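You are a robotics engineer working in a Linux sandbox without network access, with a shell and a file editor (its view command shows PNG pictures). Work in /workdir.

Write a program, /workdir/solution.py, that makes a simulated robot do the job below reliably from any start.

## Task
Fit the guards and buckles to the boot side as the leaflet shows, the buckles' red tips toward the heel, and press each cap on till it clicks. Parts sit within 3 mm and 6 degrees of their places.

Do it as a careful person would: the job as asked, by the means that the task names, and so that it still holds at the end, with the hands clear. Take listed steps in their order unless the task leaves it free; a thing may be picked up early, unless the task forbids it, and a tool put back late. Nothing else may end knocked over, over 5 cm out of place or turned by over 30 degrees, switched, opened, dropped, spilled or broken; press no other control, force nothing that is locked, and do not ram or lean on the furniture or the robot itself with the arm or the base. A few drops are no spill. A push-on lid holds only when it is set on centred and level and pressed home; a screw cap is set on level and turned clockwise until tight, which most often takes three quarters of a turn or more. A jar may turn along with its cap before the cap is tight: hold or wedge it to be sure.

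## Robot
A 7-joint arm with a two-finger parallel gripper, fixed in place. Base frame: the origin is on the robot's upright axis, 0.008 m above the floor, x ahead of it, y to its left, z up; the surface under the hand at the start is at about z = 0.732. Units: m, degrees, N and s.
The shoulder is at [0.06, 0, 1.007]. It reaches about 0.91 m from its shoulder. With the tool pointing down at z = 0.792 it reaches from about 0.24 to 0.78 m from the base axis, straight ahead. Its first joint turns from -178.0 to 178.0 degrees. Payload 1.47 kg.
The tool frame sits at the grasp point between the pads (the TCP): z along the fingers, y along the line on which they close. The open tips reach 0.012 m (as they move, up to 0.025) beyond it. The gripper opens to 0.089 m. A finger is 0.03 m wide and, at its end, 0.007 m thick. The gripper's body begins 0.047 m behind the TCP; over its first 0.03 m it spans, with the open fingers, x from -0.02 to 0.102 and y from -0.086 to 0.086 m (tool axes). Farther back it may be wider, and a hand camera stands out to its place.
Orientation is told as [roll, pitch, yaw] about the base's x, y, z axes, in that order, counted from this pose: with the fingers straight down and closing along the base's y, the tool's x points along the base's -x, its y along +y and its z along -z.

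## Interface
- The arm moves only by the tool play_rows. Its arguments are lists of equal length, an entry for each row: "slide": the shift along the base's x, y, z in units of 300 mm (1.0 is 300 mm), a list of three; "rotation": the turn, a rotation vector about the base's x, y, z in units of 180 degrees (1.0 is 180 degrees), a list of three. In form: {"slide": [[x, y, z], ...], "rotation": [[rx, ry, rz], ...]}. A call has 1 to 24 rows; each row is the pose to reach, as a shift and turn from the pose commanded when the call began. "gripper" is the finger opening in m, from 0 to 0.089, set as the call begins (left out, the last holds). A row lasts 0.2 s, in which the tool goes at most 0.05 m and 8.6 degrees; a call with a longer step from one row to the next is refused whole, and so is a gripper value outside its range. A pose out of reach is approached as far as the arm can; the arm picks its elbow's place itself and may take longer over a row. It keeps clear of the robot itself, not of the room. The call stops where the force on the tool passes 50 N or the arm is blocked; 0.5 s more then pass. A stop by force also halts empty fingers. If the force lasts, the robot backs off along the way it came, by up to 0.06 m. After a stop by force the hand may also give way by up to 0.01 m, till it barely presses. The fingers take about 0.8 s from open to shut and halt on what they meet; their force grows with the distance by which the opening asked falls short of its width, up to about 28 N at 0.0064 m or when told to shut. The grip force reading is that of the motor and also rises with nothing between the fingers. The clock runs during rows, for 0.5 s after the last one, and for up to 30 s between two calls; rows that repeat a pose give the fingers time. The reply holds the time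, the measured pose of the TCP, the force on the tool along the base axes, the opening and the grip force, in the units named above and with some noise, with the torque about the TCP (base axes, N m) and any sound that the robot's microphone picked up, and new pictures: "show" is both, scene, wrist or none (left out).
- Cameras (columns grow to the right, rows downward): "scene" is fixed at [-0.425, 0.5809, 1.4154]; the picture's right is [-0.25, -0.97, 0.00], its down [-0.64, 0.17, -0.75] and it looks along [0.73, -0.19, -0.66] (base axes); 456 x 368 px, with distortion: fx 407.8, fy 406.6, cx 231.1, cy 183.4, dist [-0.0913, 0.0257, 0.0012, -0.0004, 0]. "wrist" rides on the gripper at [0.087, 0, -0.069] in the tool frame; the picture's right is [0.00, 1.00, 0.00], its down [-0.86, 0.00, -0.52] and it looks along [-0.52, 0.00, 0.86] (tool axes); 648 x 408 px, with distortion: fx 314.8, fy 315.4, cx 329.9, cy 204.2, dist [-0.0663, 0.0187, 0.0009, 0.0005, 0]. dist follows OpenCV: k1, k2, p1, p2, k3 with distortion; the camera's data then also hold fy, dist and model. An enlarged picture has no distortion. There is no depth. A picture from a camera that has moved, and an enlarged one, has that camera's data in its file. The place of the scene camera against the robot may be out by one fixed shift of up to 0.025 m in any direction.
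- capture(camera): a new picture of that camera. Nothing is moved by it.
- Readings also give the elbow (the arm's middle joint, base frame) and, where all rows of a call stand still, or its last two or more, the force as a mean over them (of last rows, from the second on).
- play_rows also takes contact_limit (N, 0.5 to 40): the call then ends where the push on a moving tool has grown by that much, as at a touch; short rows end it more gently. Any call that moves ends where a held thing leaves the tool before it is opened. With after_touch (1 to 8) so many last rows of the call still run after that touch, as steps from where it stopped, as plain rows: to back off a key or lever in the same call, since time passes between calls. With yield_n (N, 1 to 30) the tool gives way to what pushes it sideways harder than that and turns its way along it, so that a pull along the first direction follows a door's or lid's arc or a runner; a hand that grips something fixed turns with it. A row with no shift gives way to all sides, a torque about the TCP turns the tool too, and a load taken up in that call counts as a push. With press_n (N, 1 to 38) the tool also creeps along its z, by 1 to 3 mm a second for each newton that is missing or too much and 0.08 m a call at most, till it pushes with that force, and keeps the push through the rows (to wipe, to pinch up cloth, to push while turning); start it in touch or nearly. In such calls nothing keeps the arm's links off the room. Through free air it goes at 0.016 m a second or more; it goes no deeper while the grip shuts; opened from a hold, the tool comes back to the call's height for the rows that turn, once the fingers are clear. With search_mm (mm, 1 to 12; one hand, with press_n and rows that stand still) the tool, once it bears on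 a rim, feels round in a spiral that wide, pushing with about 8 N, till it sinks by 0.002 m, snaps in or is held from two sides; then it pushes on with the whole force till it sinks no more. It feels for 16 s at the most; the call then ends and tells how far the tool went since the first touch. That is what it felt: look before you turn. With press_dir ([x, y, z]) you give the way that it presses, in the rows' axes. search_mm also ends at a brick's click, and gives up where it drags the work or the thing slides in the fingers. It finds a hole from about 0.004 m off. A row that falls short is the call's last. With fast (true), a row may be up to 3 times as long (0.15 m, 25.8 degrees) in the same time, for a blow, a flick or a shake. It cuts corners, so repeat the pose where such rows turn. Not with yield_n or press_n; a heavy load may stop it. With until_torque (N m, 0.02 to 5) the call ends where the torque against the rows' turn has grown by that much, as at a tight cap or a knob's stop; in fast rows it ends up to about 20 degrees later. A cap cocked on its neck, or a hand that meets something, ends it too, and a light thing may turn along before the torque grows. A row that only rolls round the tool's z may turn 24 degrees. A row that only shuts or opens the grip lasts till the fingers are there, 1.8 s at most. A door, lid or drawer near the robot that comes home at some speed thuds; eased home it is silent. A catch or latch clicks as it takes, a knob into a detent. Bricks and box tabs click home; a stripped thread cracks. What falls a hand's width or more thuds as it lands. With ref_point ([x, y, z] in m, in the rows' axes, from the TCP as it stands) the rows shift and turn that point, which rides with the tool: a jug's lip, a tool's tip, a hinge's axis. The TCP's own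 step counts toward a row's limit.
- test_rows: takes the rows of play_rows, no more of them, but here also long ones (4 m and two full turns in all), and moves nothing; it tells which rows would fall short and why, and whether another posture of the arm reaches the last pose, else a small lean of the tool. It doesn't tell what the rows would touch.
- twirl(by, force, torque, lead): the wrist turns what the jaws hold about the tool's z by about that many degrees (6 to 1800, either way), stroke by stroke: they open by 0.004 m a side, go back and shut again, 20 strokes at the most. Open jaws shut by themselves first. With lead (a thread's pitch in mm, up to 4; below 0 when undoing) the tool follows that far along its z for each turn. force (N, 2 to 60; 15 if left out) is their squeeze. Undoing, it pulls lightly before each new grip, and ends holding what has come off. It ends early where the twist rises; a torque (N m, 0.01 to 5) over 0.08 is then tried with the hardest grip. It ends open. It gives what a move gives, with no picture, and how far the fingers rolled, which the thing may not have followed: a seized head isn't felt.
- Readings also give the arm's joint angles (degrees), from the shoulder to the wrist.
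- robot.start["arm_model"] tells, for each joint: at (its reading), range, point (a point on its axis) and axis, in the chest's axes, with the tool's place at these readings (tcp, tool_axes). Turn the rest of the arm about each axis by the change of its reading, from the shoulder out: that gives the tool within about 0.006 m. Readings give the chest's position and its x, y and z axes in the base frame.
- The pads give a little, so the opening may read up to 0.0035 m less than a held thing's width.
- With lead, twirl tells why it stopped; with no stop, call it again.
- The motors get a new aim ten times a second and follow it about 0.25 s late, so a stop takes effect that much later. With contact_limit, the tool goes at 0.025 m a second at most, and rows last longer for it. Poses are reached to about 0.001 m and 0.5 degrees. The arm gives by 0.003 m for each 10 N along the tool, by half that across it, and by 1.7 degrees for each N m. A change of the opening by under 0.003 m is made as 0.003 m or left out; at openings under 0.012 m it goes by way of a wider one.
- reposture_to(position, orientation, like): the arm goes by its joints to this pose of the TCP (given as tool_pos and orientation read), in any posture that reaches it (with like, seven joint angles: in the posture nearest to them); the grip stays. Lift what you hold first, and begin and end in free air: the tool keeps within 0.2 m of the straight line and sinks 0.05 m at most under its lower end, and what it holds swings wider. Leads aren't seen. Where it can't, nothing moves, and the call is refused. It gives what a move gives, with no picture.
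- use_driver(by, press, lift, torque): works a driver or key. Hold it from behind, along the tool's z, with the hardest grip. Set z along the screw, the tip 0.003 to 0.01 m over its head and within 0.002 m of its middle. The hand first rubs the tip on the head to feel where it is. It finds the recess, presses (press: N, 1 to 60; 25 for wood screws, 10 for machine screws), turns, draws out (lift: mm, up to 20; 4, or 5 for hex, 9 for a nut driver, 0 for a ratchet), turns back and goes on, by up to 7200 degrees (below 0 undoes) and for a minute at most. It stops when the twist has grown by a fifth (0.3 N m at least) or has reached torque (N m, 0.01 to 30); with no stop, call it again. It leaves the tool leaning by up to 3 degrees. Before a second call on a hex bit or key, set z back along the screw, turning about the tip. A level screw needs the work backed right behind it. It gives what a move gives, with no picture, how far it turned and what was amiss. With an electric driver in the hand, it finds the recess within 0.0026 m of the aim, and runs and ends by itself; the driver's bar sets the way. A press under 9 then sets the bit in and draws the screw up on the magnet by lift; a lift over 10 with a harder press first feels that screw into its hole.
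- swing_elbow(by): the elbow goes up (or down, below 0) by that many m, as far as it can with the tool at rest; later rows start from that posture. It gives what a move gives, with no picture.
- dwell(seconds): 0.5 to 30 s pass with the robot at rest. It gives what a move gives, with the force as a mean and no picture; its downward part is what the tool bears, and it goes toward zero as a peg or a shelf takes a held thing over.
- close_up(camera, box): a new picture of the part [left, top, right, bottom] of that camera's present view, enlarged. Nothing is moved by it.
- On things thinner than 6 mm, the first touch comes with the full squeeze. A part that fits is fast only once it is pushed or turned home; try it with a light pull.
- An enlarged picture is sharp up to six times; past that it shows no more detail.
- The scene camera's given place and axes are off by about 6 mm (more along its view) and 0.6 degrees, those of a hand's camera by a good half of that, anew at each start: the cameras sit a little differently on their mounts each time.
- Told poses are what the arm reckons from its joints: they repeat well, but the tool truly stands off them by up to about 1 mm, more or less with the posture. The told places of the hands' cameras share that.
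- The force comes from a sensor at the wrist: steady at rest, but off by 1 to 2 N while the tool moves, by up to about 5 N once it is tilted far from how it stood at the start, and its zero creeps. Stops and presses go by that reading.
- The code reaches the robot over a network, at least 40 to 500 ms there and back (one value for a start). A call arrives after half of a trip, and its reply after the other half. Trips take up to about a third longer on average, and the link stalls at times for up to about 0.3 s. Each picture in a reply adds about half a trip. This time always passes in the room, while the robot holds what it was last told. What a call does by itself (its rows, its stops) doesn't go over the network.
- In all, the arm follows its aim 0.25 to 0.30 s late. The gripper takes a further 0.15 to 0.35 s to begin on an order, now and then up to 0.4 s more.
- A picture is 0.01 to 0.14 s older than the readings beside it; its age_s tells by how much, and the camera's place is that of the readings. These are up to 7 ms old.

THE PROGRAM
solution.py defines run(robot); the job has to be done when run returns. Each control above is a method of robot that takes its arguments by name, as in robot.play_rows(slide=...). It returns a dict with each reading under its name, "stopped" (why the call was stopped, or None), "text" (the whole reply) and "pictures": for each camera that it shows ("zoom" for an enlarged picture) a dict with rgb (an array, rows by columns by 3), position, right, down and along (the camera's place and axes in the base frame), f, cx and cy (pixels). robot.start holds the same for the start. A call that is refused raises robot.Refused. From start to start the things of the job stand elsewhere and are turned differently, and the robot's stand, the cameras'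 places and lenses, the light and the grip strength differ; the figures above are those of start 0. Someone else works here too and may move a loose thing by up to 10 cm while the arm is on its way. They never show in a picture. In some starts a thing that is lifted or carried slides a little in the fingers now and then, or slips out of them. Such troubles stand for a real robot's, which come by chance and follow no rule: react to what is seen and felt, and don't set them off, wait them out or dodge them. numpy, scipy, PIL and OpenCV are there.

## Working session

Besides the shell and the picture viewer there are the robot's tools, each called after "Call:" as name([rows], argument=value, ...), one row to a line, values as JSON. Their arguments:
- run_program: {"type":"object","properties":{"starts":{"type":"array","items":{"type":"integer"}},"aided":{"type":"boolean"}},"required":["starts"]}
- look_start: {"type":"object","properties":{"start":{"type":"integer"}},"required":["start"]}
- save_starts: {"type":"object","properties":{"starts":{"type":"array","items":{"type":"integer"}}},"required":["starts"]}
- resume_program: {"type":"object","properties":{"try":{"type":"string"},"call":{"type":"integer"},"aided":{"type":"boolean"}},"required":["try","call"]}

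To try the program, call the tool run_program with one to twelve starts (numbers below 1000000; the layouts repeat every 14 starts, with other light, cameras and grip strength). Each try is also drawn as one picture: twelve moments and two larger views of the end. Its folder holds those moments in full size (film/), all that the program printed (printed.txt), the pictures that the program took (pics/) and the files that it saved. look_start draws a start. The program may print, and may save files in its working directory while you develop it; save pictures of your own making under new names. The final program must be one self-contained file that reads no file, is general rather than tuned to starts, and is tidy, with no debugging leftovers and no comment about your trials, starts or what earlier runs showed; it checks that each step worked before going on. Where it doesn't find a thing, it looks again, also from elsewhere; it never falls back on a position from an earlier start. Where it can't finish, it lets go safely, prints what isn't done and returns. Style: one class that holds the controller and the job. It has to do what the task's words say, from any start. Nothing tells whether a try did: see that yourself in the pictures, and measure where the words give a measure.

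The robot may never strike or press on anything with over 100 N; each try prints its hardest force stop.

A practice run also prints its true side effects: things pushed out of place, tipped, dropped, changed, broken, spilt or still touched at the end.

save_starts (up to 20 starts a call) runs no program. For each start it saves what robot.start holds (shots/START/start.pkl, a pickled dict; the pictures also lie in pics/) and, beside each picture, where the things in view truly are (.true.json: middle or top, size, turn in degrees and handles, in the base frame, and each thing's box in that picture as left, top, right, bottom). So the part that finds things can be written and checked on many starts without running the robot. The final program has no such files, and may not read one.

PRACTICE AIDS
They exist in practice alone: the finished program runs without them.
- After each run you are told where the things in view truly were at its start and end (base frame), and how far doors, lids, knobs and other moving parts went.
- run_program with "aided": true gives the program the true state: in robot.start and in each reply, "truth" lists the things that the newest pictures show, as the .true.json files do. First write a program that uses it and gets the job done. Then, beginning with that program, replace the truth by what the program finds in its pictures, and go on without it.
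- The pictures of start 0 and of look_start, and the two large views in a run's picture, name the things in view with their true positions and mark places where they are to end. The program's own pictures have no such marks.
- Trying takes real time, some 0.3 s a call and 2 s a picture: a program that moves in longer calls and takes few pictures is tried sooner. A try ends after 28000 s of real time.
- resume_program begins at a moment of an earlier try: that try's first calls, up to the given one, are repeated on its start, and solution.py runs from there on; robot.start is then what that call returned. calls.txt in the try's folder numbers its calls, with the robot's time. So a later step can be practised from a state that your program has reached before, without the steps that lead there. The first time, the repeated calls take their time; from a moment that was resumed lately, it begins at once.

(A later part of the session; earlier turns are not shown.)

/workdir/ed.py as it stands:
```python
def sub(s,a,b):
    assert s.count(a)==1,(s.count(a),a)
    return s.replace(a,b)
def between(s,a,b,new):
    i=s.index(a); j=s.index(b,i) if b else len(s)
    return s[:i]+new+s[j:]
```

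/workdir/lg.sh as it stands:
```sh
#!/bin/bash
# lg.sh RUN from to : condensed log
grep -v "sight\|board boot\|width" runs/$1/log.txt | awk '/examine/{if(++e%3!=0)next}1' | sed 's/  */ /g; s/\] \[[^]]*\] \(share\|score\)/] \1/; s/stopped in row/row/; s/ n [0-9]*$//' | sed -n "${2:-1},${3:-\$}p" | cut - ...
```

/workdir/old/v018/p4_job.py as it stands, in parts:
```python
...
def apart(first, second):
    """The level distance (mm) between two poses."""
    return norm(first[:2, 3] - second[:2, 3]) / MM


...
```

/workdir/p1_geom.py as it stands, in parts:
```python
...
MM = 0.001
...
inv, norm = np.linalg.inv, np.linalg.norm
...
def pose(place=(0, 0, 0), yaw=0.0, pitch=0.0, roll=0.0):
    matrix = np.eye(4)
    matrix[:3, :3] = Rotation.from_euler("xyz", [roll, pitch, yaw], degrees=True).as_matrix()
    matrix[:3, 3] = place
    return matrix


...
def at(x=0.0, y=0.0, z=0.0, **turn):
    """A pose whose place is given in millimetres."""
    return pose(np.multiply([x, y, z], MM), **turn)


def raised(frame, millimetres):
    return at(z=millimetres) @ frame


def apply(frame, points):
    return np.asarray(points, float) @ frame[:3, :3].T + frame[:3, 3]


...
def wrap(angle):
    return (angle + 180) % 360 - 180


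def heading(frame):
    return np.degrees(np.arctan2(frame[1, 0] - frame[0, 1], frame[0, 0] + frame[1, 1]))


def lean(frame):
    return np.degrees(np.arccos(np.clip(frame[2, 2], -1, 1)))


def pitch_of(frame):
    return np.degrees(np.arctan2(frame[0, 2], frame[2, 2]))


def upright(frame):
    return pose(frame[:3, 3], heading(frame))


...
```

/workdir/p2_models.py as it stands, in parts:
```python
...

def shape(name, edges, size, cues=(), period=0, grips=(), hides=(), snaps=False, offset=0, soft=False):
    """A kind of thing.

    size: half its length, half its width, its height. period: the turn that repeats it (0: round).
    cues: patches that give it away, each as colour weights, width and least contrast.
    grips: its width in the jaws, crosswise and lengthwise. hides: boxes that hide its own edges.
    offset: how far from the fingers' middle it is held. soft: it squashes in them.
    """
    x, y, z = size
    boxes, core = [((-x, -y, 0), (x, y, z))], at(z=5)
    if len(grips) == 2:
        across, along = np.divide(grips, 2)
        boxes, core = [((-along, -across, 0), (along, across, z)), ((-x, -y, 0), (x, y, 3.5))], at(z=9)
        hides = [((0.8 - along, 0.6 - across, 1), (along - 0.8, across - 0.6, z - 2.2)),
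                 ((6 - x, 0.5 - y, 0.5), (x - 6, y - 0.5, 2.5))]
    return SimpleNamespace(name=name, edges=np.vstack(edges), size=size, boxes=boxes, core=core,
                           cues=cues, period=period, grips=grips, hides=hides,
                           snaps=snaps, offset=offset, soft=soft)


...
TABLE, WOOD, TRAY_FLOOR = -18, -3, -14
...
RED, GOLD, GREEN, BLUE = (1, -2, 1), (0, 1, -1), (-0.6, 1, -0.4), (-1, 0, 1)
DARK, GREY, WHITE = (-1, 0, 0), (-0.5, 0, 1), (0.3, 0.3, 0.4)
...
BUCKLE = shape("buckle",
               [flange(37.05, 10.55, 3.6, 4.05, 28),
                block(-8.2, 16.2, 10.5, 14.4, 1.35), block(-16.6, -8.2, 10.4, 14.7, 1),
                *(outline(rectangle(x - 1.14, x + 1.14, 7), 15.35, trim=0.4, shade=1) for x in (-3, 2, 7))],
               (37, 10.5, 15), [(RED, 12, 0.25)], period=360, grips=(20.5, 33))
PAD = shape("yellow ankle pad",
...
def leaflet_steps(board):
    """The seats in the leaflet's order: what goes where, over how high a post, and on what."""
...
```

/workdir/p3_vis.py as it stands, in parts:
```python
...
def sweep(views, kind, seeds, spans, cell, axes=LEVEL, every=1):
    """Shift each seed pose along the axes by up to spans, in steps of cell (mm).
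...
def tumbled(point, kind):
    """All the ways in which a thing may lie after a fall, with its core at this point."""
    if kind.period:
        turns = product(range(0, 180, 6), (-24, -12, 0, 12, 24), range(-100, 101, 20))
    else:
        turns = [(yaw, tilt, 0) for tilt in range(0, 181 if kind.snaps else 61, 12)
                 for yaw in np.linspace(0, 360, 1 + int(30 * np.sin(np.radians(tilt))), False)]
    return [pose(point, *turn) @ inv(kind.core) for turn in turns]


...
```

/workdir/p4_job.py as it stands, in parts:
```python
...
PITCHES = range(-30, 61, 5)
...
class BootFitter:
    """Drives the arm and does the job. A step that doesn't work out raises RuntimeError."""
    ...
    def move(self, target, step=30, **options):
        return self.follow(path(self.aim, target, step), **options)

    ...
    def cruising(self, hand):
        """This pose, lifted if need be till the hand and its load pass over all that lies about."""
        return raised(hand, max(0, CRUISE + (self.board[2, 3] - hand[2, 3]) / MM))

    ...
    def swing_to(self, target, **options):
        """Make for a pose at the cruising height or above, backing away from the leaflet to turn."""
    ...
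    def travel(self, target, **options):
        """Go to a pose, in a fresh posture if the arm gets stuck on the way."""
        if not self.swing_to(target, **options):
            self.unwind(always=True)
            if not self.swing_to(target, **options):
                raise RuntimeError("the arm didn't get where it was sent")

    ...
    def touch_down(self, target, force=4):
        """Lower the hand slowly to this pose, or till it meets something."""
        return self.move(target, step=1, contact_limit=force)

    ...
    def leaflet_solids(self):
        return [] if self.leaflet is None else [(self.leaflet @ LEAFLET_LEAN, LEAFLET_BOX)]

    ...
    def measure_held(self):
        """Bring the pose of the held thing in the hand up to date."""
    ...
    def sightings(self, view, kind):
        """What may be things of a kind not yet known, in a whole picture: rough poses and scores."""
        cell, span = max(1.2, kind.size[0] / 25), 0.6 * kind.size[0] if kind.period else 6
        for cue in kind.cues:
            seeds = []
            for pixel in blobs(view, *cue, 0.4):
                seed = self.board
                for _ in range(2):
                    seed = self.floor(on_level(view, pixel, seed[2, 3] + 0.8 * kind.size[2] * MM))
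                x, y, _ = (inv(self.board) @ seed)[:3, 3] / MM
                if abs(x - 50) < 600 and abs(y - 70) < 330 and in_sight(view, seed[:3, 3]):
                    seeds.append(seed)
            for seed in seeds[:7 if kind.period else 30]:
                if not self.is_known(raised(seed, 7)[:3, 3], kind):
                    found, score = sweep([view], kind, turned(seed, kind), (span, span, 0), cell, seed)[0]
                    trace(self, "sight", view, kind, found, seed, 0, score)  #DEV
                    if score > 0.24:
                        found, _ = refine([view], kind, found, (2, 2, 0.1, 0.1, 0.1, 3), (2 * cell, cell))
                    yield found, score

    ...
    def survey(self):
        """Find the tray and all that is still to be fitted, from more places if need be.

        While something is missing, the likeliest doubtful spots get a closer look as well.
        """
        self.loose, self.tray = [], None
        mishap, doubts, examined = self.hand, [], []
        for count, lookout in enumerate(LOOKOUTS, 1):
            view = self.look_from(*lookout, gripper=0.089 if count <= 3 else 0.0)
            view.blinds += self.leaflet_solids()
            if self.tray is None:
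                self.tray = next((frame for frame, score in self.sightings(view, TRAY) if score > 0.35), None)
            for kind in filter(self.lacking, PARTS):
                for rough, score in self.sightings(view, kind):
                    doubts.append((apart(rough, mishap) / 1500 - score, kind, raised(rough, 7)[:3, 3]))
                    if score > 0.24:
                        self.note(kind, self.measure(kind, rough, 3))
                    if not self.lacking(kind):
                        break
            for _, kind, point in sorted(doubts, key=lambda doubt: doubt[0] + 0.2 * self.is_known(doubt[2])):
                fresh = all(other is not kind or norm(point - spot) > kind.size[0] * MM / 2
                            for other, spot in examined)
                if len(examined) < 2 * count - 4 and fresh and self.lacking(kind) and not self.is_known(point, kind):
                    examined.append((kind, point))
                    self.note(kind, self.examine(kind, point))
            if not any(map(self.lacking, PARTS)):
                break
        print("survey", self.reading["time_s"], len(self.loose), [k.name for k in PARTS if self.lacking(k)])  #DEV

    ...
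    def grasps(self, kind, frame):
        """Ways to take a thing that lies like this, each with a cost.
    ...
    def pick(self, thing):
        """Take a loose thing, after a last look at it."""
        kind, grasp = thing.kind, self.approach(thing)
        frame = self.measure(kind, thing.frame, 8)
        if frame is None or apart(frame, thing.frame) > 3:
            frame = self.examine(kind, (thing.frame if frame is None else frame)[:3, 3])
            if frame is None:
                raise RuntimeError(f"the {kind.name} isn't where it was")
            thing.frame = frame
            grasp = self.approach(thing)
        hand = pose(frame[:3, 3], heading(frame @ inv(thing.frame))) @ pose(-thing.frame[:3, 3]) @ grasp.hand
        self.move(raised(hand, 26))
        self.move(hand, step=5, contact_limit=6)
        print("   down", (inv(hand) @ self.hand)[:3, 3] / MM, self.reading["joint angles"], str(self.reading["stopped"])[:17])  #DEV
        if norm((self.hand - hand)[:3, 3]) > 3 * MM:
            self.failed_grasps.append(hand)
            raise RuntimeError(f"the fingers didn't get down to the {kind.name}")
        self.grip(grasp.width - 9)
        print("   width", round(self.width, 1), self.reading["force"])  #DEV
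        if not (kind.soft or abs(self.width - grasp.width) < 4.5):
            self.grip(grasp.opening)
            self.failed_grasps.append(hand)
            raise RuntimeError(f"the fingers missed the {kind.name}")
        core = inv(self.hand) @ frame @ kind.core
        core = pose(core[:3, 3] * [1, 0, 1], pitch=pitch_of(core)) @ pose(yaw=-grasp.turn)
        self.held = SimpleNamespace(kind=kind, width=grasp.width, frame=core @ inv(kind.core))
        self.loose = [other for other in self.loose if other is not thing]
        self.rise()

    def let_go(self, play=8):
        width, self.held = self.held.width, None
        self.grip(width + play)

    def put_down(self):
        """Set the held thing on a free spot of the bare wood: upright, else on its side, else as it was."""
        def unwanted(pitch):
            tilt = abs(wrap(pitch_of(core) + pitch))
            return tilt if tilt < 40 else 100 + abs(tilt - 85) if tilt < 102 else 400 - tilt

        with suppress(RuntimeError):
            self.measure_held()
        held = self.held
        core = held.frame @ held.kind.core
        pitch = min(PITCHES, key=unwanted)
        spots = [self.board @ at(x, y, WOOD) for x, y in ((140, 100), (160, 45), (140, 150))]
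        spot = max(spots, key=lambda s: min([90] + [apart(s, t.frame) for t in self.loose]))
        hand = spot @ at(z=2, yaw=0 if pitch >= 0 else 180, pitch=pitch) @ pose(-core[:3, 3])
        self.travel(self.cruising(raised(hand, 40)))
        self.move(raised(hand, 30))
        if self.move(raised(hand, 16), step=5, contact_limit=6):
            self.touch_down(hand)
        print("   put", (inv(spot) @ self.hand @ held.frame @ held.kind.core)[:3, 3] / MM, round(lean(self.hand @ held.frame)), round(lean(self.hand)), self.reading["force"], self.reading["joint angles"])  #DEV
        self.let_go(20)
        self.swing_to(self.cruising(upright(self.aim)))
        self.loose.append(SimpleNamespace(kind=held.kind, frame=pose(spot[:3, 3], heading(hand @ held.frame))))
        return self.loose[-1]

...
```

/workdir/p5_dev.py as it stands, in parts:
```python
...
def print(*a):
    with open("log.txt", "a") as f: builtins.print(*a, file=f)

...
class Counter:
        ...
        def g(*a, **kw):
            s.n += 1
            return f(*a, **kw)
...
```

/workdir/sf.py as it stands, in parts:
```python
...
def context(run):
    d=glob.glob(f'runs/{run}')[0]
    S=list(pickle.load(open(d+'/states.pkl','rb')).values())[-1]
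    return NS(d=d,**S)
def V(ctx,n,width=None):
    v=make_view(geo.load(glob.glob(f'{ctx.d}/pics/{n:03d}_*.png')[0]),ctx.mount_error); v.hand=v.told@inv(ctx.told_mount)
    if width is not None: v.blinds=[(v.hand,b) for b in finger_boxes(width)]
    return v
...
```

View /workdir/m.png

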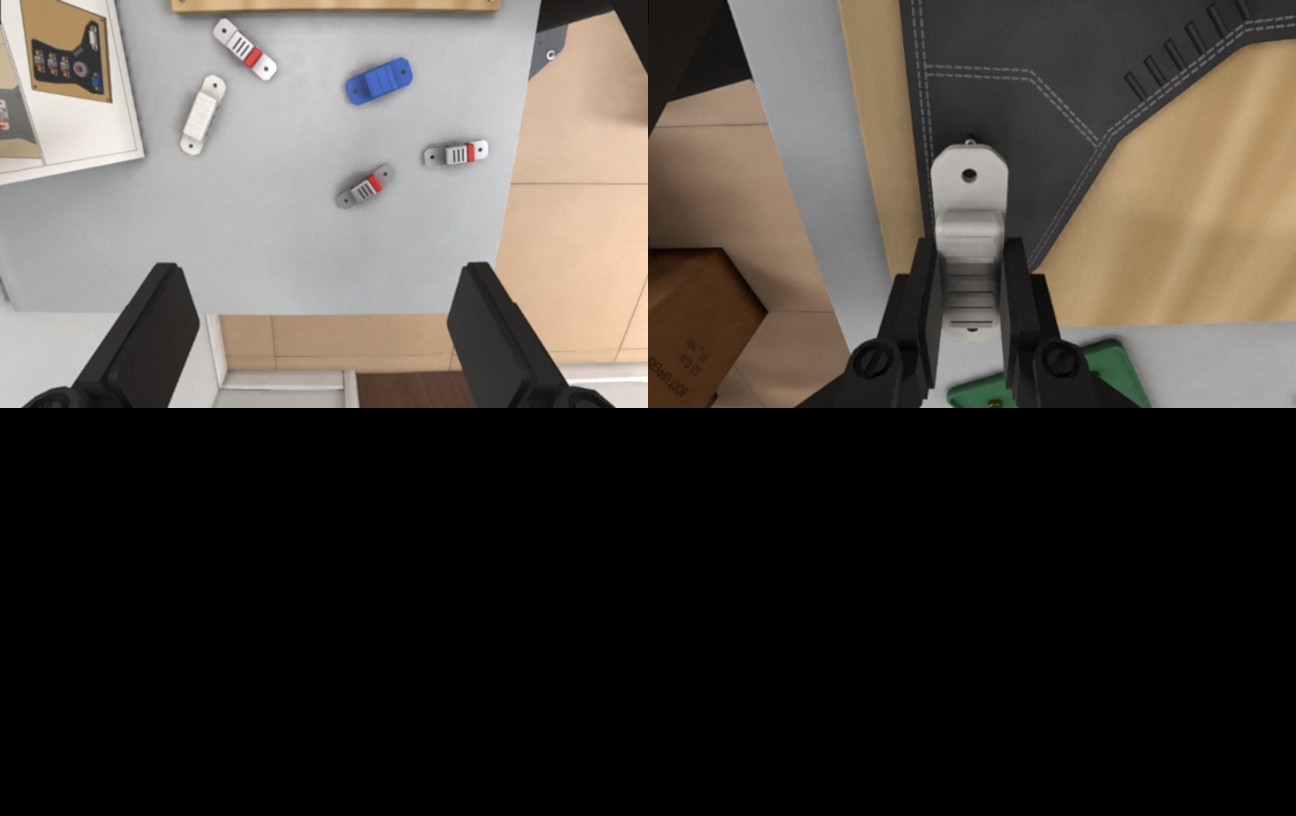

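```bash
cd /workdir && python3 -c "
import cv2,glob,numpy as np
fs=['runs/035_start138/pics/%d_wrist.png'%k for k in (319,324,342,352)]
ims=[cv2.imread(f) for f in fs]
cv2.imwrite('m.png',np.vstack([np.hstack(ims[:2]),np.hstack(ims[2:])]))
"
```

```text
(no output)
```

View /workdir/m.png

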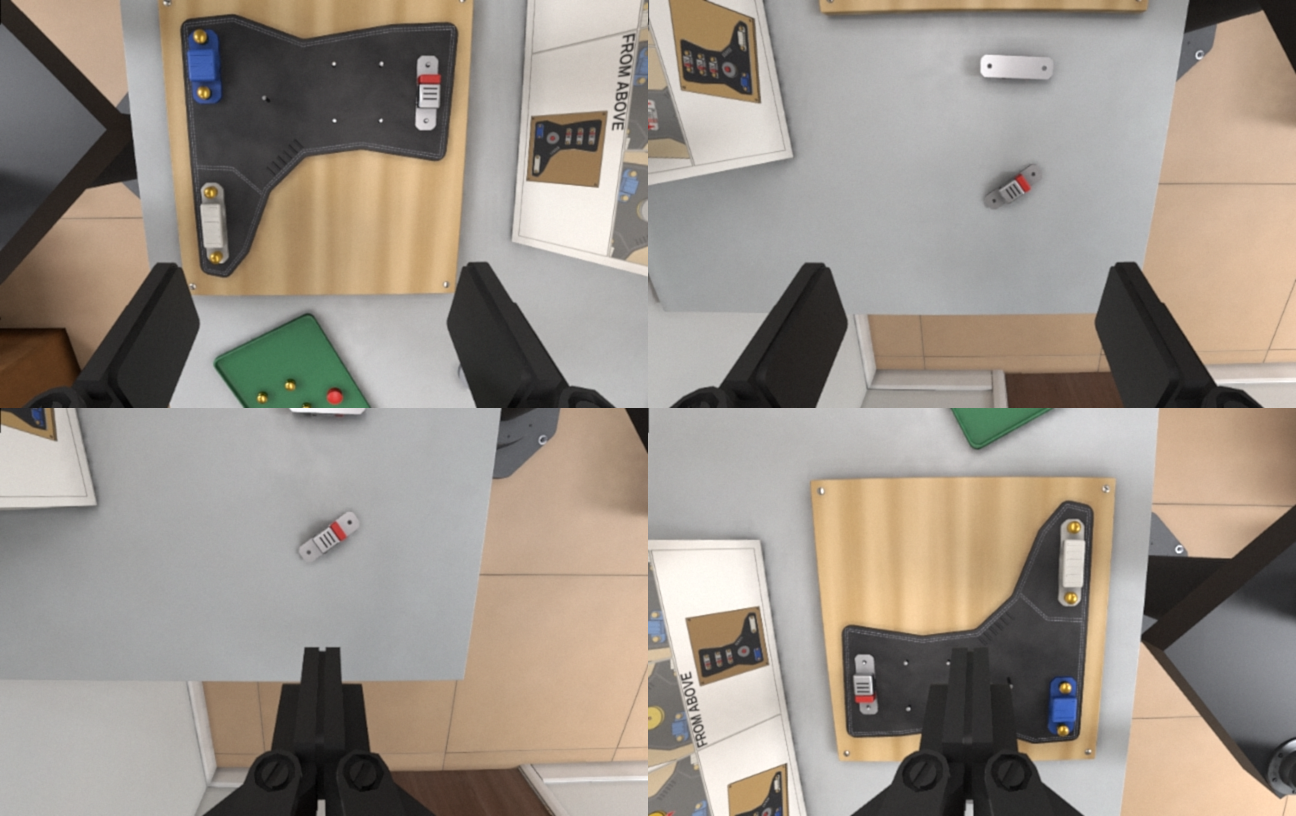

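```bash
cd /workdir && cat ed.py resume.sh p5_dev.py sf.py t2.py; grep "== call" runs/035_start138/log.txt
```

```text
def sub(s,a,b):
    assert s.count(a)==1,(s.count(a),a)
    return s.replace(a,b)
def between(s,a,b,new):
    i=s.index(a); j=s.index(b,i) if b else len(s)
    return s[:i]+new+s[j:]
#!/bin/bash
# resume.sh RUNDIR CALL [python statements]
cd /workdir && ./build.sh && python3 - "$@" <<'P'
import sys,pickle,base64
S=pickle.load(open(f'runs/{sys.argv[1]}/states.pkl','rb'))[int(sys.argv[2])]
body=sys.argv[3] if len(sys.argv)>3 else 'job.assemble()'
body='\n'.join('        '+l for l in body.split('\n'))
open('solution.py','a').write(f'''
def run(robot):
    import base64
    job = restore(robot, pickle.loads(base64.b64decode({base64.b64encode(pickle.dumps(S))!r})))
    try:
{body}
    finally:
        finish(job)
''')
P


import time as _time
np.set_printoptions(precision=2, suppress=True, linewidth=200)
TILES = []
def trace(job, tag, view, kind, found, prior, share, score):
    W = found
    D = inv(prior) @ W
    Bd = inv(job.board) @ W if job.board is not None else W
    edges = visible_edges(view, kind, found)[0]
    if tag == "sight" and score < 0.25: return
    print(f"  [{len(TILES)}] c{job.robot.n} {tag} {kind.name}: at", (Bd[:3, 3] / MM).round(1), round(heading(Bd)), f"lean {lean(Bd):.0f} d", (D[:3, 3] / MM).round(1),
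          Rotation.from_matrix(D[:3, :3]).as_rotvec(degrees=True).round(1), (f"share {share:.2f} " if share else "") + f"score {score:.2f} n {len(edges)}")
    if tag in ("sight", "board"): return
    im = np.clip(view.rgb[:408, :648, ::-1], 0, 255).astype(np.uint8)
    im = cv2.resize(im, None, fx=.5, fy=.5, interpolation=cv2.INTER_AREA)
    for p in project(view, apply(found, edges[:, :3])):
        cv2.circle(im, tuple(int(round((a - .5) * 8)) for a in p), 8, (255, 0, 255), -1, cv2.LINE_AA, 4)
    T = np.zeros((204, 324, 3), np.uint8); T[:im.shape[0], :im.shape[1]] = im
    cv2.putText(T, f"{len(TILES)} {tag} {kind.name} {score:.2f}", (2, 12), 0, .42, (0, 255, 255), 1)
    TILES.append(T)
def save_tiles():
    for k in range(0, len(TILES), 30):
        t = TILES[k:k + 30]; t = t + [t[0] * 0] * (-len(t) % 5)
        cv2.imwrite(f"tiles{k // 30}.jpg", np.vstack([np.hstack(t[i:i + 5]) for i in range(0, len(t), 5)]))
import builtins
def print(*a):
    with open("log.txt", "a") as f: builtins.print(*a, file=f)

import pickle
class Counter:
    def __init__(s, robot): s._r, s.n = robot, 0
    def __getattr__(s, k):
        f = getattr(s._r, k)
        if k in ("start", "Refused"): return f
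        def g(*a, **kw):
            s.n += 1
            return f(*a, **kw)
        return g
KINDS = {k.name: k for k in (SLIDER, GUARD, BUCKLE, PAD, DISC, CAP, RED_CAP)}
STATES = {}
_fill = BootFitter.fill
def fill(self, seat):
    STATES[self.robot.n] = dict(board=self.board, leaflet=self.leaflet, tray=self.tray, told_mount=self.told_mount, mount_error=self.mount_error, aim=self.aim,
        done=[bool(s.done) for s in self.seats], things=[(t.kind.name, t.frame) for t in self.loose])
    print("== call", self.robot.n, "seat", [s is seat for s in self.seats].index(True), seat.kind.name, self.reading["time_s"])
    return _fill(self, seat)
BootFitter.fill = fill
def restore(robot, state):
    robot = Counter(robot)
    robot.start = {**robot.start, **robot.capture(camera="wrist")}
    job = BootFitter(robot)
    job.seats = leaflet_steps(state["board"])
    for s, d in zip(job.seats, state.pop("done")): s.done = d
    job.loose = [SimpleNamespace(kind=KINDS[n], frame=f) for n, f in state.pop("things")]
    job.__dict__.update(state)
    return job
def finish(job):
    save_tiles()
    pickle.dump(STATES, open("states.pkl", "wb"))
    print("DONE", "".join("x" if s.done else "-" for s in job.seats))
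def run(robot):
    job = BootFitter(Counter(robot))
    try:
        job.work()
    finally:
        finish(job)
exec(open('p1_geom.py').read()+open('p2_models.py').read()+open('p3_vis.py').read()+open('p4_job.py').read())
import geo,glob,re,pickle,time
np.set_printoptions(precision=2, suppress=True, linewidth=200)
NS=SimpleNamespace
def context(run):
    d=glob.glob(f'runs/{run}')[0]
    S=list(pickle.load(open(d+'/states.pkl','rb')).values())[-1]
    return NS(d=d,**S)
def V(ctx,n,width=None):
    v=make_view(geo.load(glob.glob(f'{ctx.d}/pics/{n:03d}_*.png')[0]),ctx.mount_error); v.hand=v.told@inv(ctx.told_mount)
    if width is not None: v.blinds=[(v.hand,b) for b in finger_boxes(width)]
    return v
def draw(v,model,F,txt=''):
    im=v.rgb[:,:,::-1].astype(np.uint8).copy()
    for p in project(v,apply(F,visible_edges(v,model,F)[0][:,:3])): cv2.circle(im,tuple(int(round(a*16)) for a in p),20,(255,0,255),-1,cv2.LINE_AA,4)
    cv2.putText(im,txt,(2,16),0,.6,(0,255,255),1)
    return cv2.resize(im,(648,408))
def show(ims,c=3,s=.7):
    ims=list(ims); ims+=[ims[0]*0]*(-len(ims)%c)
    cv2.imwrite('m.png',cv2.resize(np.vstack([np.hstack(ims[i:i+c]) for i in range(0,len(ims),c)]),None,fx=s,fy=s,interpolation=cv2.INTER_AREA))
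def zooms(c):
    L=[l for l in open(c.d+'/log.txt') if re.search(r'\] (c\d+ )?(measure|held|examine)',l)]
    Z=sorted(int(f.split('/')[-1].split('_')[0]) for f in glob.glob(c.d+'/pics/*zoom.json'))
    C=dict(zip([int(l.split()[0]) for l in open(c.d+'/calls.txt') if 'close_up' in l],Z))
    return [(l,C[int(l.split()[1][1:])]) for l in L]
def caps(c):
    Z=sorted(int(f.split('/')[-1].split('_')[0]) for f in glob.glob(c.d+'/pics/*wrist.json'))
    K=[int(l.split()[0]) for l in open(c.d+'/calls.txt') if 'capture' in l]
    return dict(zip(K,Z[-len(K):]))
def drawm(v,model,F,txt='',reach=.35):
    im=v.rgb[:,:,::-1].astype(np.uint8).copy()
    m=match_edges(v,model,F,reach); P=project(v,apply(F,m.points))
    ok=(abs(((P-m.found)*m.normals).sum(1))<.4*m.span)&(m.weight>0)
    for p,o in zip(P,ok): cv2.circle(im,tuple(int(round(a*16)) for a in p),12,(0,255,0) if o else (255,0,255),-1,cv2.LINE_AA,4)
    x,y=np.clip(P.mean(0).astype(int)-180,0,[648-360,408-360]); im=im[y:y+360,x:x+360].copy()
    cv2.putText(im,txt,(2,16),0,.6,(0,255,255),1)
    return im
exec(open('sf.py').read())
import sys
from multiprocessing import Pool
cv2.setNumThreads(1)
K={k.name:k for k in PARTS}
jobs=[(r,k,ns,(*p,9),'') for r,k,ns,p in (('022_start8',SLIDER.name,(146,148,150),(124,-72)),('023_start0',CAP.name,(519,521,523),(146,100)),('020_start10',CAP.name,(244,249,251),(58,-101)))]
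for r,pat,step in (('030_start113','cap',1),('029_start121','cap',1),('027_start121','cap',2),('027_start113','cap',1),('027_start119','',1),('027_start117','buckle',12)):
    c=context(r); ns=sorted(int(f.split('/')[-1].split('_')[0]) for f in glob.glob(c.d+'/pics/*zoom.json'))
    L=[l for l in open(c.d+'/log.txt') if re.search(r'\] (c\d+ )?(measure|held|examine)',l)]; ns=ns[-len(L):]
    E=[(l,n) for l,n in zip(L,ns) if 'examine' in l and pat in l]
    for i in range(0,len(E),3*step):
        m=re.search(r'examine (.*?): at \[(.*?)\].*lean (\d+) d \[(.*?)\].*score (\S+)',E[i][0]); a=np.array(m[2].split(),float)
        jobs.append((r,m[1],[n for _,n in E[i:i+3]],a-np.array(m[4].split(),float),f'was {m[5]} {a} {m[3]}'))
def job(a):
    r,k,ns,p,txt=a; c=context(r); t=time.time()
    f,m=locate_fallen([V(c,n,87) for n in ns],K[k],(c.board@at(*p))[:3,3]); B=inv(c.board)@f
    return f'{r} {k} {m:.2f} {(B[:3,3]/MM).round(1)} {lean(B):.0f} | {txt} {time.time()-t:.0f}s'
with Pool(2) as P: print('\n'.join(P.map(job,jobs,1)))
== call 53 seat 0 white toe slider 69.8
== call 101 seat 0 white toe slider 169.1
== call 117 seat 1 blue heel guard 205.7
== call 136 seat 2 brass cap 242.2
== call 164 seat 3 brass cap 299.3
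== call 191 seat 4 brass cap 349.0
== call 217 seat 5 brass cap 396.6
== call 242 seat 6 buckle 444.1
== call 258 seat 7 buckle 470.6
== call 325 seat 7 buckle 672.5
== call 341 seat 8 buckle 727.7
== call 401 seat 8 buckle 926.8
== call 463 seat 8 buckle 1145.0
== call 516 seat 8 buckle 1331.9
== call 575 seat 8 buckle 1516.1
== call 635 seat 8 buckle 1722.4
== call 697 seat 8 buckle 1934.1
```

```bash
cd /workdir && mkdir -p bak035 && cp p[1-5]*.py bak035/ && python3 - <<'P'
from ed import *
s=open('p3_vis.py').read()
s=sub(s,"(-24, -12, 0, 12, 24), range(-100, 101, 20))","(-24, -12, 0, 12, 24), (*range(-100, 101, 20), 180))")
open('p3_vis.py','w').write(s)
s=open('p2_models.py').read()
s=sub(s,"(37, 10.5, 15), [(RED, 12, 0.25)], period=360, grips=(20.5, 33))","(37, 10.5, 15), [(RED, 12, 0.25), (WHITE, 24, 0.03), (DARK, 24, 0.03)],\n               period=360, grips=(20.5, 33))")
open('p2_models.py','w').write(s)
P
cat > t3.py <<'P'
exec(open('sf.py').read())
c=context('035_start138')
def trace(job,tag,view,kind,found,seed,share,score):
    B=inv(c.board)@found; print('  ',tag,kind.name,(B[:3,3]/MM).round(),round(heading(B)),round(float(score),2))
job=BootFitter.__new__(BootFitter); job.board=c.board; job.tray=c.tray; job.leaflet=c.leaflet; job.seats=leaflet_steps(c.board); job.loose=[]
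for s_,d in zip(job.seats,c.done): s_.done=d
print(apply(inv(c.board),[.16,.499,.749])/MM)
for n in (380,390,403,408):
    v=V(c,n,87); v.blinds+=job.leaflet_solids(); t=time.time(); print(n)
    list(job.sightings(v,BUCKLE)); print(time.time()-t)
P
python3 t3.py
```

```text
[-166.69   16.23  -10.72]
380
   sight buckle [-67. 113.   0.] 5 0.33
   sight buckle [  9. 165.   0.] 175 0.37
   sight buckle [ -8. 165.   0.] 0 0.52
   sight buckle [-152.   22.  -18.] 20 0.44
   sight buckle [ -7. 115.   0.] -175 0.28
   sight buckle [-59. 173.   0.] -20 0.35
   sight buckle [-63. -51.   0.] -15 0.25
   sight buckle [71. 12.  0.] -40 0.34
   sight buckle [ -6. 165.   0.] 0 0.58
   sight buckle [ -5. 164.   0.] 0 0.61
   sight buckle [-13. -21.   0.] 85 0.24
   sight buckle [-15. -12.   0.] -115 0.17
   sight buckle [-46.  68.   0.] 20 0.22
   sight buckle [-66. -33.   0.] -10 0.24
1.9209918975830078
390
   sight buckle [378.  54. -14.] 120 0.25
   sight buckle [ 627. -144.  -18.] 150 0.29
   sight buckle [407.   5. -14.] 120 0.19
   sight buckle [257.  32. -18.] 20 0.16
   sight buckle [369. -18. -14.] 125 0.2
   sight buckle [631. 248. -18.] -155 0.31
   sight buckle [438. 160. -18.] 115 0.14
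   sight buckle [417.  46. -14.] 30 0.18
   sight buckle [ 225. -168.  -18.] -15 0.44
   sight buckle [476.   0. -14.] 115 0.18
   sight buckle [424. -33. -14.] 115 0.17
   sight buckle [386. -53. -14.] 115 0.17
   sight buckle [364.  95. -14.] -75 0.19
   sight buckle [327. -82. -14.] 105 0.16
   sight buckle [259.  32. -14.] 25 0.15
2.4454054832458496
403
   sight buckle [-40. -64.   0.] -5 0.28
   sight buckle [-11. -77.   0.] 80 0.24
   sight buckle [-11. 116.   0.] 180 0.44
   sight buckle [124. -66.   0.] 0 0.45
   sight buckle [ -2. 116.   0.] 180 0.49
   sight buckle [ -1. 165.   0.] 180 0.43
   sight buckle [ -78. -257.  -18.] 30 0.25
   sight buckle [-10. 165.   0.] -175 0.4
   sight buckle [ 294. -131.  -18.] -25 0.27
   sight buckle [ -5. 119.   0.] 0 0.54
   sight buckle [ -7. 119.   0.] 0 0.53
   sight buckle [ 50. 166.   0.] 5 0.25
   sight buckle [-55. -63.   0.] 175 0.3
   sight buckle [-30. 115.   0.] -175 0.3
   sight buckle [ -9. 164.   0.] 180 0.45
   sight buckle [160. -61.   0.] -170 0.17
2.8253254890441895
408
   sight buckle [-104. -212.  -18.] 100 0.28
   sight buckle [-166.   15.  -18.] 90 0.45
   sight buckle [-489.  206.  -18.] -95 0.26
   sight buckle [-98. 123. -18.] 90 0.34
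   sight buckle [-98. 180. -18.] -90 0.33
   sight buckle [-99.  56. -18.] 90 0.33
   sight buckle [-99.  32. -18.] -90 0.33
   sight buckle [-101. -229.  -18.] -85 0.28
   sight buckle [-107. -197.  -18.] -75 0.4
   sight buckle [-143. -172.  -18.] 180 0.24
   sight buckle [-100.  -70.  -18.] 90 0.28
   sight buckle [-99. 110. -18.] -90 0.27
   sight buckle [-100.   -6.  -18.] 90 0.28
   sight buckle [-99. 141. -18.] -90 0.28
1.7582273483276367
```

```bash
cd /workdir && cat >> t3.py <<'P'
print('=== flipped')
_t=turned
def turned(f,k): return [s@at(z=k.size[2],roll=180) for s in _t(f,k)[:36]]
BUCKLE.cues=BUCKLE.cues[1:]
for n in (380,390,403,408,426,436,441,444):
    v=V(c,n,87); v.blinds+=job.leaflet_solids(); t=time.time(); trace=lambda *a:0
    print(n,sorted([(round(float(s),2),*((inv(c.board)@f)[:2,3]/MM).round().tolist()) for f,s in job.sightings(v,BUCKLE)])[::-1][:5],round(time.time()-t,1))
P
python3 t3.py | sed -n '/===/,$p'
```

```text
=== flipped
380 [(0.55, -144.0, 23.0), (0.45, -1.0, 165.0), (0.41, -3.0, 115.0), (0.4, 25.0, 165.0), (0.39, -26.0, 167.0)] 0.7
390 [(0.45, 214.0, -185.0), (0.37, 630.0, -146.0), (0.37, 628.0, 247.0), (0.27, 388.0, 90.0), (0.26, 278.0, 43.0)] 0.8
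403 [(0.47, -3.0, 116.0), (0.45, -26.0, 116.0), (0.44, 121.0, -64.0), (0.41, 330.0, -96.0), (0.39, 21.0, 142.0)] 0.8
408 [(0.66, -166.0, 16.0), (0.55, -110.0, -190.0), (0.39, -100.0, 174.0), (0.37, -97.0, -223.0), (0.37, -104.0, -76.0)] 0.8
426 [(0.45, -511.0, 92.0), (0.32, -492.0, 189.0), (0.32, -514.0, 67.0), (0.3, -173.0, 15.0), (0.29, -168.0, -164.0)] 0.9
436 [(0.47, -26.0, 117.0), (0.4, 1.0, 162.0), (0.39, 21.0, 165.0), (0.37, -28.0, 165.0), (0.36, 27.0, -183.0)] 0.8
441 [(0.47, 142.0, -64.0), (0.46, 465.0, 115.0), (0.45, 126.0, -61.0), (0.41, 32.0, -188.0), (0.39, 277.0, 42.0)] 0.9
444 [(0.45, 629.0, 308.0), (0.31, 629.0, 37.0), (0.31, 625.0, 66.0), (0.31, 366.0, 21.0), (0.28, 445.0, 28.0)] 0.8
```

```bash
cd /workdir && python3 - <<'P'
from ed import *
s=open('p2_models.py').read()
s=sub(s,"(37, 10.5, 15), [(RED, 12, 0.25), (WHITE, 24, 0.03), (DARK, 24, 0.03)],\n               period=360, grips=(20.5, 33))",
 "(37, 10.5, 15), [(RED, 12, 0.25)], [(WHITE, 24, 0.03), (DARK, 24, 0.03)],\n               period=360, grips=(20.5, 33))")
s=sub(s,"def shape(name, edges, size, cues=(), period=0, grips=(), hides=(), snaps=False, offset=0, soft=False):",
 "def shape(name, edges, size, cues=(), under_cues=(), period=0, grips=(), hides=(),\n          snaps=False, offset=0, soft=False):")
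s=sub(s,"    grips: its width","    under_cues: the same for its underside, where that looks quite different.\n    grips: its width")
s=sub(s,"cues=cues, period=period, grips=grips, hides=hides,\n                           snaps","cues=cues, under_cues=under_cues, period=period, grips=grips,\n                           hides=hides, snaps")
open('p2_models.py','w').write(s)
s=open('p4_job.py').read()
s=sub(s,"""        for cue in kind.cues:
            seeds = []
""","""        for cue in [*kind.cues, *kind.under_cues]:
            seeds, overturned = [], cue in kind.under_cues
""")
s=sub(s,"""                    found, score = sweep([view], kind, turned(seed, kind), (span, span, 0), cell, seed)[0]
""","""                    lying = seed @ at(z=kind.size[2], roll=180) if overturned else seed
                    found, score = sweep([view], kind, turned(lying, kind), (span, span, 0), cell, seed)[0]
                    score -= 0.3 * overturned
""")
s=sub(s,"kind, raised(rough, 7)[:3, 3]))","kind, (rough @ kind.core)[:3, 3]))")
s=between(s,"    def put_down(self):","        spots = [self.board",'''    def put_down(self):
        """Set the held thing on a free spot of the bare wood, as nearly upright as may be.

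        One that is upside down gets there by halves: a long part is stood on its end, so that it
        tips onto its flange, and a cap is laid on its side.
        """
        def unwanted(pitch):
            tilt = abs(wrap(pitch_of(core) + pitch))
            if tilt < (78 if on_end else 40):
                return tilt
            return 100 + abs(tilt - 85) if tilt < 102 and not on_end else 400 - tilt

        with suppress(RuntimeError):
            self.measure_held()
        held = self.held
        core = held.frame @ held.kind.core
        on_end = held.kind.period and abs(core[1, 1]) > 0.7 and lean(core) > 110
        pitch = min([*PITCHES, -50] if on_end else PITCHES, key=unwanted)
        overhang = 0.8 * held.kind.size[0] * abs((pose(pitch=pitch) @ core)[2, 0]) * on_end
''')
s=sub(s,"hand = spot @ at(z=2, yaw","hand = spot @ at(z=2 + overhang, yaw")
open('p4_job.py','w').write(s)
P
./resume.sh 035_start138 341 'job.seats = job.seats[:9]; job.assemble()'
```

```text
1247 solution.py
```

Call:
resume_program(try="035_start138", call=341)

```text
start 138: the program ran to its end; ended at 915 s after 70 calls; force stops 0; side effects: none; picture: runs/036_start138/film.png
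truly, at the start (base frame, m): blue heel guard middle [0.141, 0.499, 0.749], turned -110.0 degrees; white toe slider middle [0.155, 0.69, 0.749], turned 106.0 degrees; lever buckle middle [0.022, 0.481, 0.749], turned 57.0 degrees; lever buckle middle [0.259, 0.582, 0.749], turned 6.0 degrees; lever buckle middle [0.061, 0.586, 0.749], turned 84.0 degrees; yellow ankle pad middle [0.727, 0.226, 0.746], turned -173.0 degrees; grey ankle disc middle [0.701, 0.341, 0.747], turned 146.0 degrees; brass rivet cap middle [0.49, 0.115, 0.751], turned -14.0 degrees; brass rivet cap middle [0.532, 0.105, 0.751], turned -14.0 degrees; brass rivet cap middle [0.573, 0.095, 0.751], turned -14.0 degrees; brass rivet cap middle [0.615, 0.085, 0.751], turned -14.0 degrees; brass rivet cap middle [0.5, 0.157, 0.751], turned -14.0 degrees; brass rivet cap middle [0.542, 0.147, 0.751], turned -14.0 degrees; brass rivet cap middle [0.584, 0.137, 0.751], turned -14.0 degrees; brass rivet cap middle [0.625, 0.126, 0.751], turned -14.0 degrees; brass rivet cap middle [0.51, 0.199, 0.751], turned -14.0 degrees
truly, at the end (base frame, m): blue heel guard middle [0.205, 0.351, 0.767], turned -42.0 degrees; white toe slider middle [0.327, 0.239, 0.767], turned 138.0 degrees; lever buckle middle [0.314, 0.431, 0.767], turned -42.0 degrees; lever buckle middle [0.379, 0.502, 0.767], turned -42.0 degrees; lever buckle middle [0.346, 0.467, 0.767], turned -42.0 degrees; yellow ankle pad middle [0.727, 0.226, 0.746], turned -173.0 degrees; grey ankle disc middle [0.701, 0.341, 0.747], turned 146.0 degrees; brass rivet cap middle [0.224, 0.333, 0.768], turned -135.0 degrees; brass rivet cap middle [0.532, 0.105, 0.751], turned -14.0 degrees; brass rivet cap middle [0.573, 0.095, 0.751], turned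 -14.0 degrees; brass rivet cap middle [0.615, 0.085, 0.751], turned -14.0 degrees; brass rivet cap middle [0.355, 0.214, 0.768], turned -134.0 degrees; brass rivet cap middle [0.542, 0.147, 0.751], turned -14.0 degrees; brass rivet cap middle [0.584, 0.137, 0.751], turned -14.0 degrees; brass rivet cap middle [0.625, 0.126, 0.751], turned -14.0 degrees; brass rivet cap middle [0.3, 0.264, 0.768], turned -159.0 degrees
```

```bash
cd /workdir && ./lg.sh 036_start138 | grep -v "brass cap\|red cap\|ankle"
```

```text
== call 1 seat 8 buckle 728.2
no buckle was found; looking again
 [0] c7 measure buckle: at [-38.2 -66.3 0.2] -7 lean 0 d [ 1.1 -0. 0.2] score 0.07
 [1] c8 measure buckle: at [ -8.7 -75.9 0.2] 90 lean 1 d [ 1.4 -1. 0.2] score 0.03
 [2] c12 measure buckle: at [-166.7 15.5 -3.1] 71 lean 177 d [-0.4 -0.5 0. ] score 0.95
survey 753.7 1 []
== call 12 seat 8 buckle 753.7
pick buckle 753.7 [-92. 0. -0.] [-11.5 -0. -20.1] 34.5 57.9
 [3] c14 measure buckle: at [-166.4 16. -2.8] 82 lean 176 d [ 0.5 0.4 -0.2] score 0.89
 down [ 0.19 0.12 -0.22] [75.1, 23.7, 4.2, 122.1, -3.1, 34.2, 35.5] None
 [4] c19 held buckle: at [-165.9 15.7 51.4] -138 lean 179 d [ 0.1 -0.6 0.2] score 0.75
 put [-0.45 0.48 6.01] 179 0 [-0.2, 0.0, 0.5] [36.5, 26.0, 5.4, 115.1, -4.1, 39.3, -93.2]
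pick buckle 784.0 [-58. 0. -0.] [ 0. -0. -20.1] 34.5 7.1
 [5] c28 measure buckle: at [141.2 101.6 -3.2] -52 lean 1 d [-0.7 1.9 -0.2] score 0.00
 [8] c34 examine buckle: at [139.9 101.4 11.7] 177 lean 174 d [-0.1 1.4 4.7] score 0.78
pick buckle 801.0 [180. 60. -0.] [ 10.67 0. -22.6 ] 34.5 62.3
 down [ 0.73 -0. -0.19] [97.3, 50.2, -38.4, 103.6, -32.3, 60.1, 130.1] None
 [9] c40 held buckle: at [140. 100. 51.3] 55 lean 180 d [ 0.3 0. -1. ] score 0.69
 put [ 0.58 -0.13 37.69] 70 50 [0.0, 0.1, 0.4] [29.8, 40.4, -8.9, 95.8, 50.3, 79.3, 37.8]
pick buckle 853.0 [-180. -0. -0.] [ 0. 0. -20.1] 34.5 6.5
 [10] c49 measure buckle: at [143. 99.3 -3.7] 179 lean 1 d [ 3. -0.7 -0.7] score 0.05
 [13] c55 examine buckle: at [165.1 99.5 -3. ] 0 lean 0 d [ 25.1 -0.5 -10. ] score 0.73
pick buckle 866.9 [-0. 0. 0.] [ -0. 0. -20.1] 34.5 6.5
 down [-0.08 -0.18 -0.51] [36.1, 25.6, 4.3, 115.3, -3.3, 39.4, -95.0] None
 [14] c62 held buckle: at [-6.5 69.1 33.5] 0 lean 0 d [ 0.1 0.3 -0.1] score 0.70
 in [-0.01 0.21 -0.46] [0.0, 0.4, 0.9] [48.6, 21.7, 11.1, 121.3, -7.1, 37.7, -73.4] None
 [15] c66 held buckle: at [-6.5 69. -0.1] 0 lean 0 d [-0.5 -0.3 0.1] score 0.63
 seated [-0.54 -0.09 -0.38]
 [16] c70 measure buckle: at [-6.5 69.1 0.3] 0 lean 0 d [-0.5 0.1 0.3] score 0.72
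DONE xxxxxxxxx
```

View /workdir/runs/036_start138/film.png

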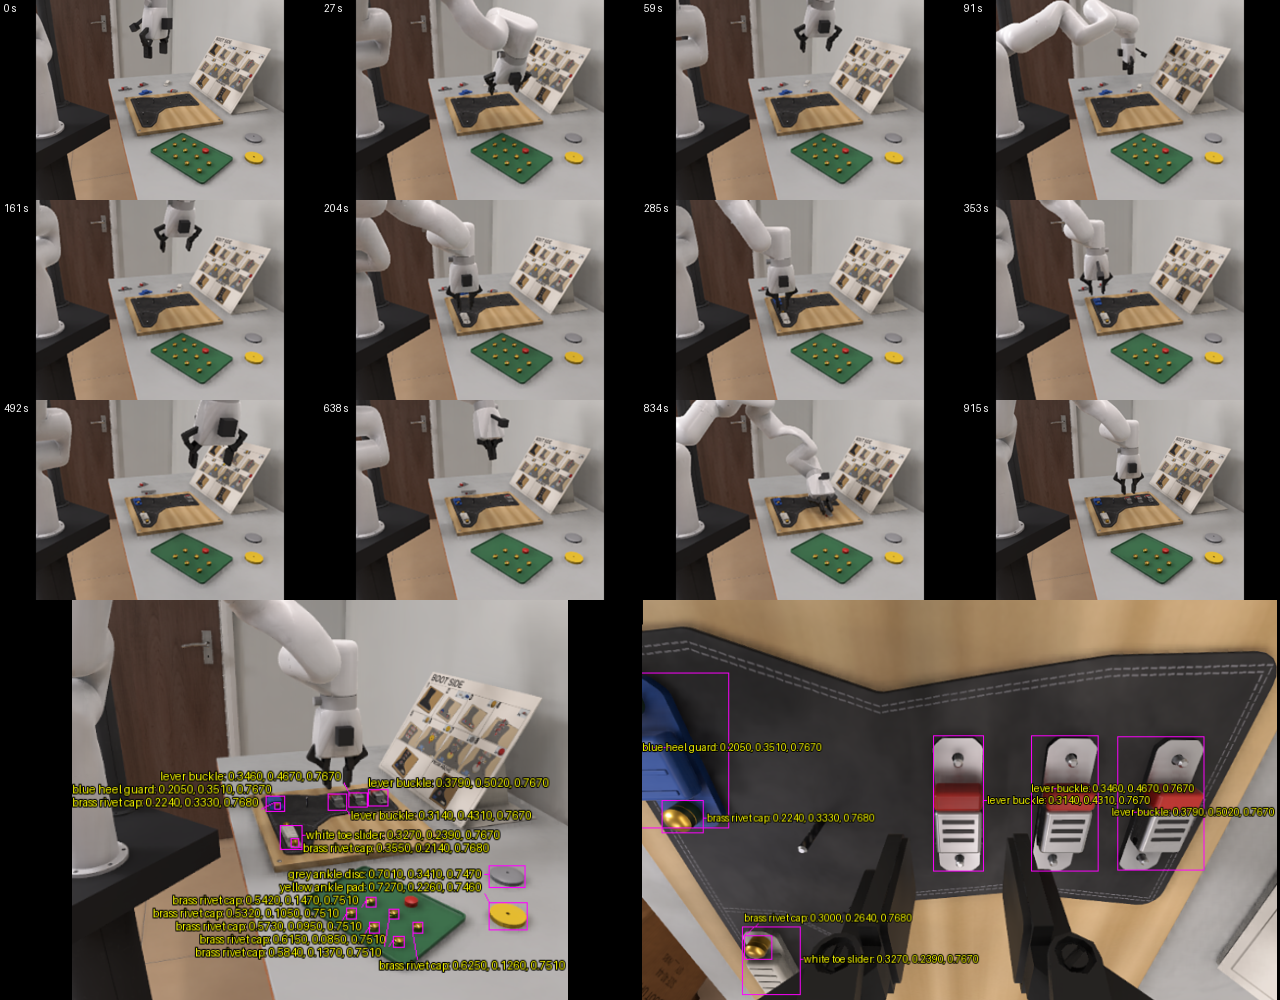

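```bash
cd /workdir && python3 - <<'P'
from ed import *
s=open('p4_job.py').read()
s=sub(s,"if frame is None or apart(frame, thing.frame) > 3:","if frame is None or apart(frame, thing.frame) > 3 or norm(frame - thing.frame) > 0.3:")
open('p4_job.py','w').write(s)
s=open('p5_dev.py').read()
s=sub(s,"def finish(job):",'''def overturn(job, kind):
    job.pick(next(t for t in job.loose if t.kind is kind))
    thing = job.put_down()
    job.grasps = lambda k, f: [g for g in BootFitter.grasps(job, k, f) if lean(g.hand) > 58 and g.turn % 180 == 0]
    job.pick(thing)
    del job.grasps
    core = job.held.frame @ kind.core
    hand = job.board @ at(160, 100, WOOD) @ at(z=2 + 0.8 * kind.size[0], yaw=180, pitch=-50) @ pose(-core[:3, 3])
    job.travel(job.cruising(raised(hand, 40))); job.move(raised(hand, 20)); job.touch_down(hand); job.let_go(20)
    job.swing_to(job.cruising(upright(job.aim)))
    print("OVERTURNED", kind.name)
def finish(job):''')
open('p5_dev.py','w').write(s)
P
(python3 t2.py > t2.out 2>&1 &) ; grep "== call" runs/035_start139/log.txt | head -3; ./resume.sh 035_start139 $(grep -m1 "== call" runs/035_start139/log.txt | cut -d' ' -f3) 'seats = job.seats; job.seats = seats[:1]; overturn(job, SLIDER); job.assemble(); job.seats = seats[:2]; job.survey(); overturn(job, GUARD); job.assemble(); job.seats = seats[:2] + seats[6:7]; job.survey(); overturn(job, BUCKLE); job.seats = seats[:2] + seats[6:9]; job.survey(); job.assemble()'
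```

```text
== call 52 seat 0 white toe slider 48.1
== call 68 seat 1 blue heel guard 75.6
== call 84 seat 2 brass cap 98.2
1258 solution.py
```

Call:
resume_program(try="035_start139", call=52)

```text
start 139: the program ran to its end; ended at 758 s after 313 calls; force stops 0; side effects: none; picture: runs/037_start139/film.png
truly, at the start (base frame, m): blue heel guard middle [0.39, 0.582, 0.746], turned 167.0 degrees; white toe slider middle [0.617, 0.388, 0.746], turned 7.0 degrees; lever buckle middle [0.301, 0.416, 0.746], turned -16.0 degrees; lever buckle middle [0.489, 0.449, 0.746], turned 46.0 degrees; lever buckle middle [0.584, 0.557, 0.746], turned -16.0 degrees; yellow ankle pad middle [0.604, -0.149, 0.743], turned -153.0 degrees; grey ankle disc middle [0.782, -0.183, 0.744], turned -75.0 degrees; brass rivet cap middle [0.404, -0.142, 0.748], turned -111.0 degrees; brass rivet cap middle [0.389, -0.182, 0.748], turned -111.0 degrees; brass rivet cap middle [0.374, -0.222, 0.748], turned -111.0 degrees; brass rivet cap middle [0.358, -0.263, 0.748], turned -111.0 degrees; brass rivet cap middle [0.445, -0.157, 0.748], turned -111.0 degrees; brass rivet cap middle [0.429, -0.198, 0.748], turned -111.0 degrees; brass rivet cap middle [0.414, -0.238, 0.748], turned -111.0 degrees; brass rivet cap middle [0.398, -0.278, 0.748], turned -111.0 degrees; brass rivet cap middle [0.485, -0.173, 0.748], turned -111.0 degrees
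truly, at the end (base frame, m): blue heel guard middle [0.334, 0.21, 0.764], turned -85.0 degrees; white toe slider middle [0.348, 0.045, 0.764], turned 95.0 degrees; lever buckle middle [0.516, 0.198, 0.764], turned -85.0 degrees; lever buckle middle [0.468, 0.194, 0.764], turned -84.0 degrees; lever buckle middle [0.564, 0.204, 0.764], turned -85.0 degrees; yellow ankle pad middle [0.604, -0.149, 0.743], turned -153.0 degrees; grey ankle disc middle [0.782, -0.183, 0.744], turned -75.0 degrees; brass rivet cap middle [0.404, -0.142, 0.748], turned -111.0 degrees; brass rivet cap middle [0.389, -0.182, 0.748], turned -111.0 degrees; brass rivet cap middle [0.374, -0.222, 0.748], turned -111.0 degrees; brass rivet cap middle [0.358, -0.263, 0.748], turned -111.0 degrees; brass rivet cap middle [0.445, -0.157, 0.748], turned -111.0 degrees; brass rivet cap middle [0.429, -0.198, 0.748], turned -111.0 degrees; brass rivet cap middle [0.414, -0.238, 0.748], turned -111.0 degrees; brass rivet cap middle [0.398, -0.278, 0.748], turned -111.0 degrees; brass rivet cap middle [0.485, -0.173, 0.748], turned -111.0 degrees
```

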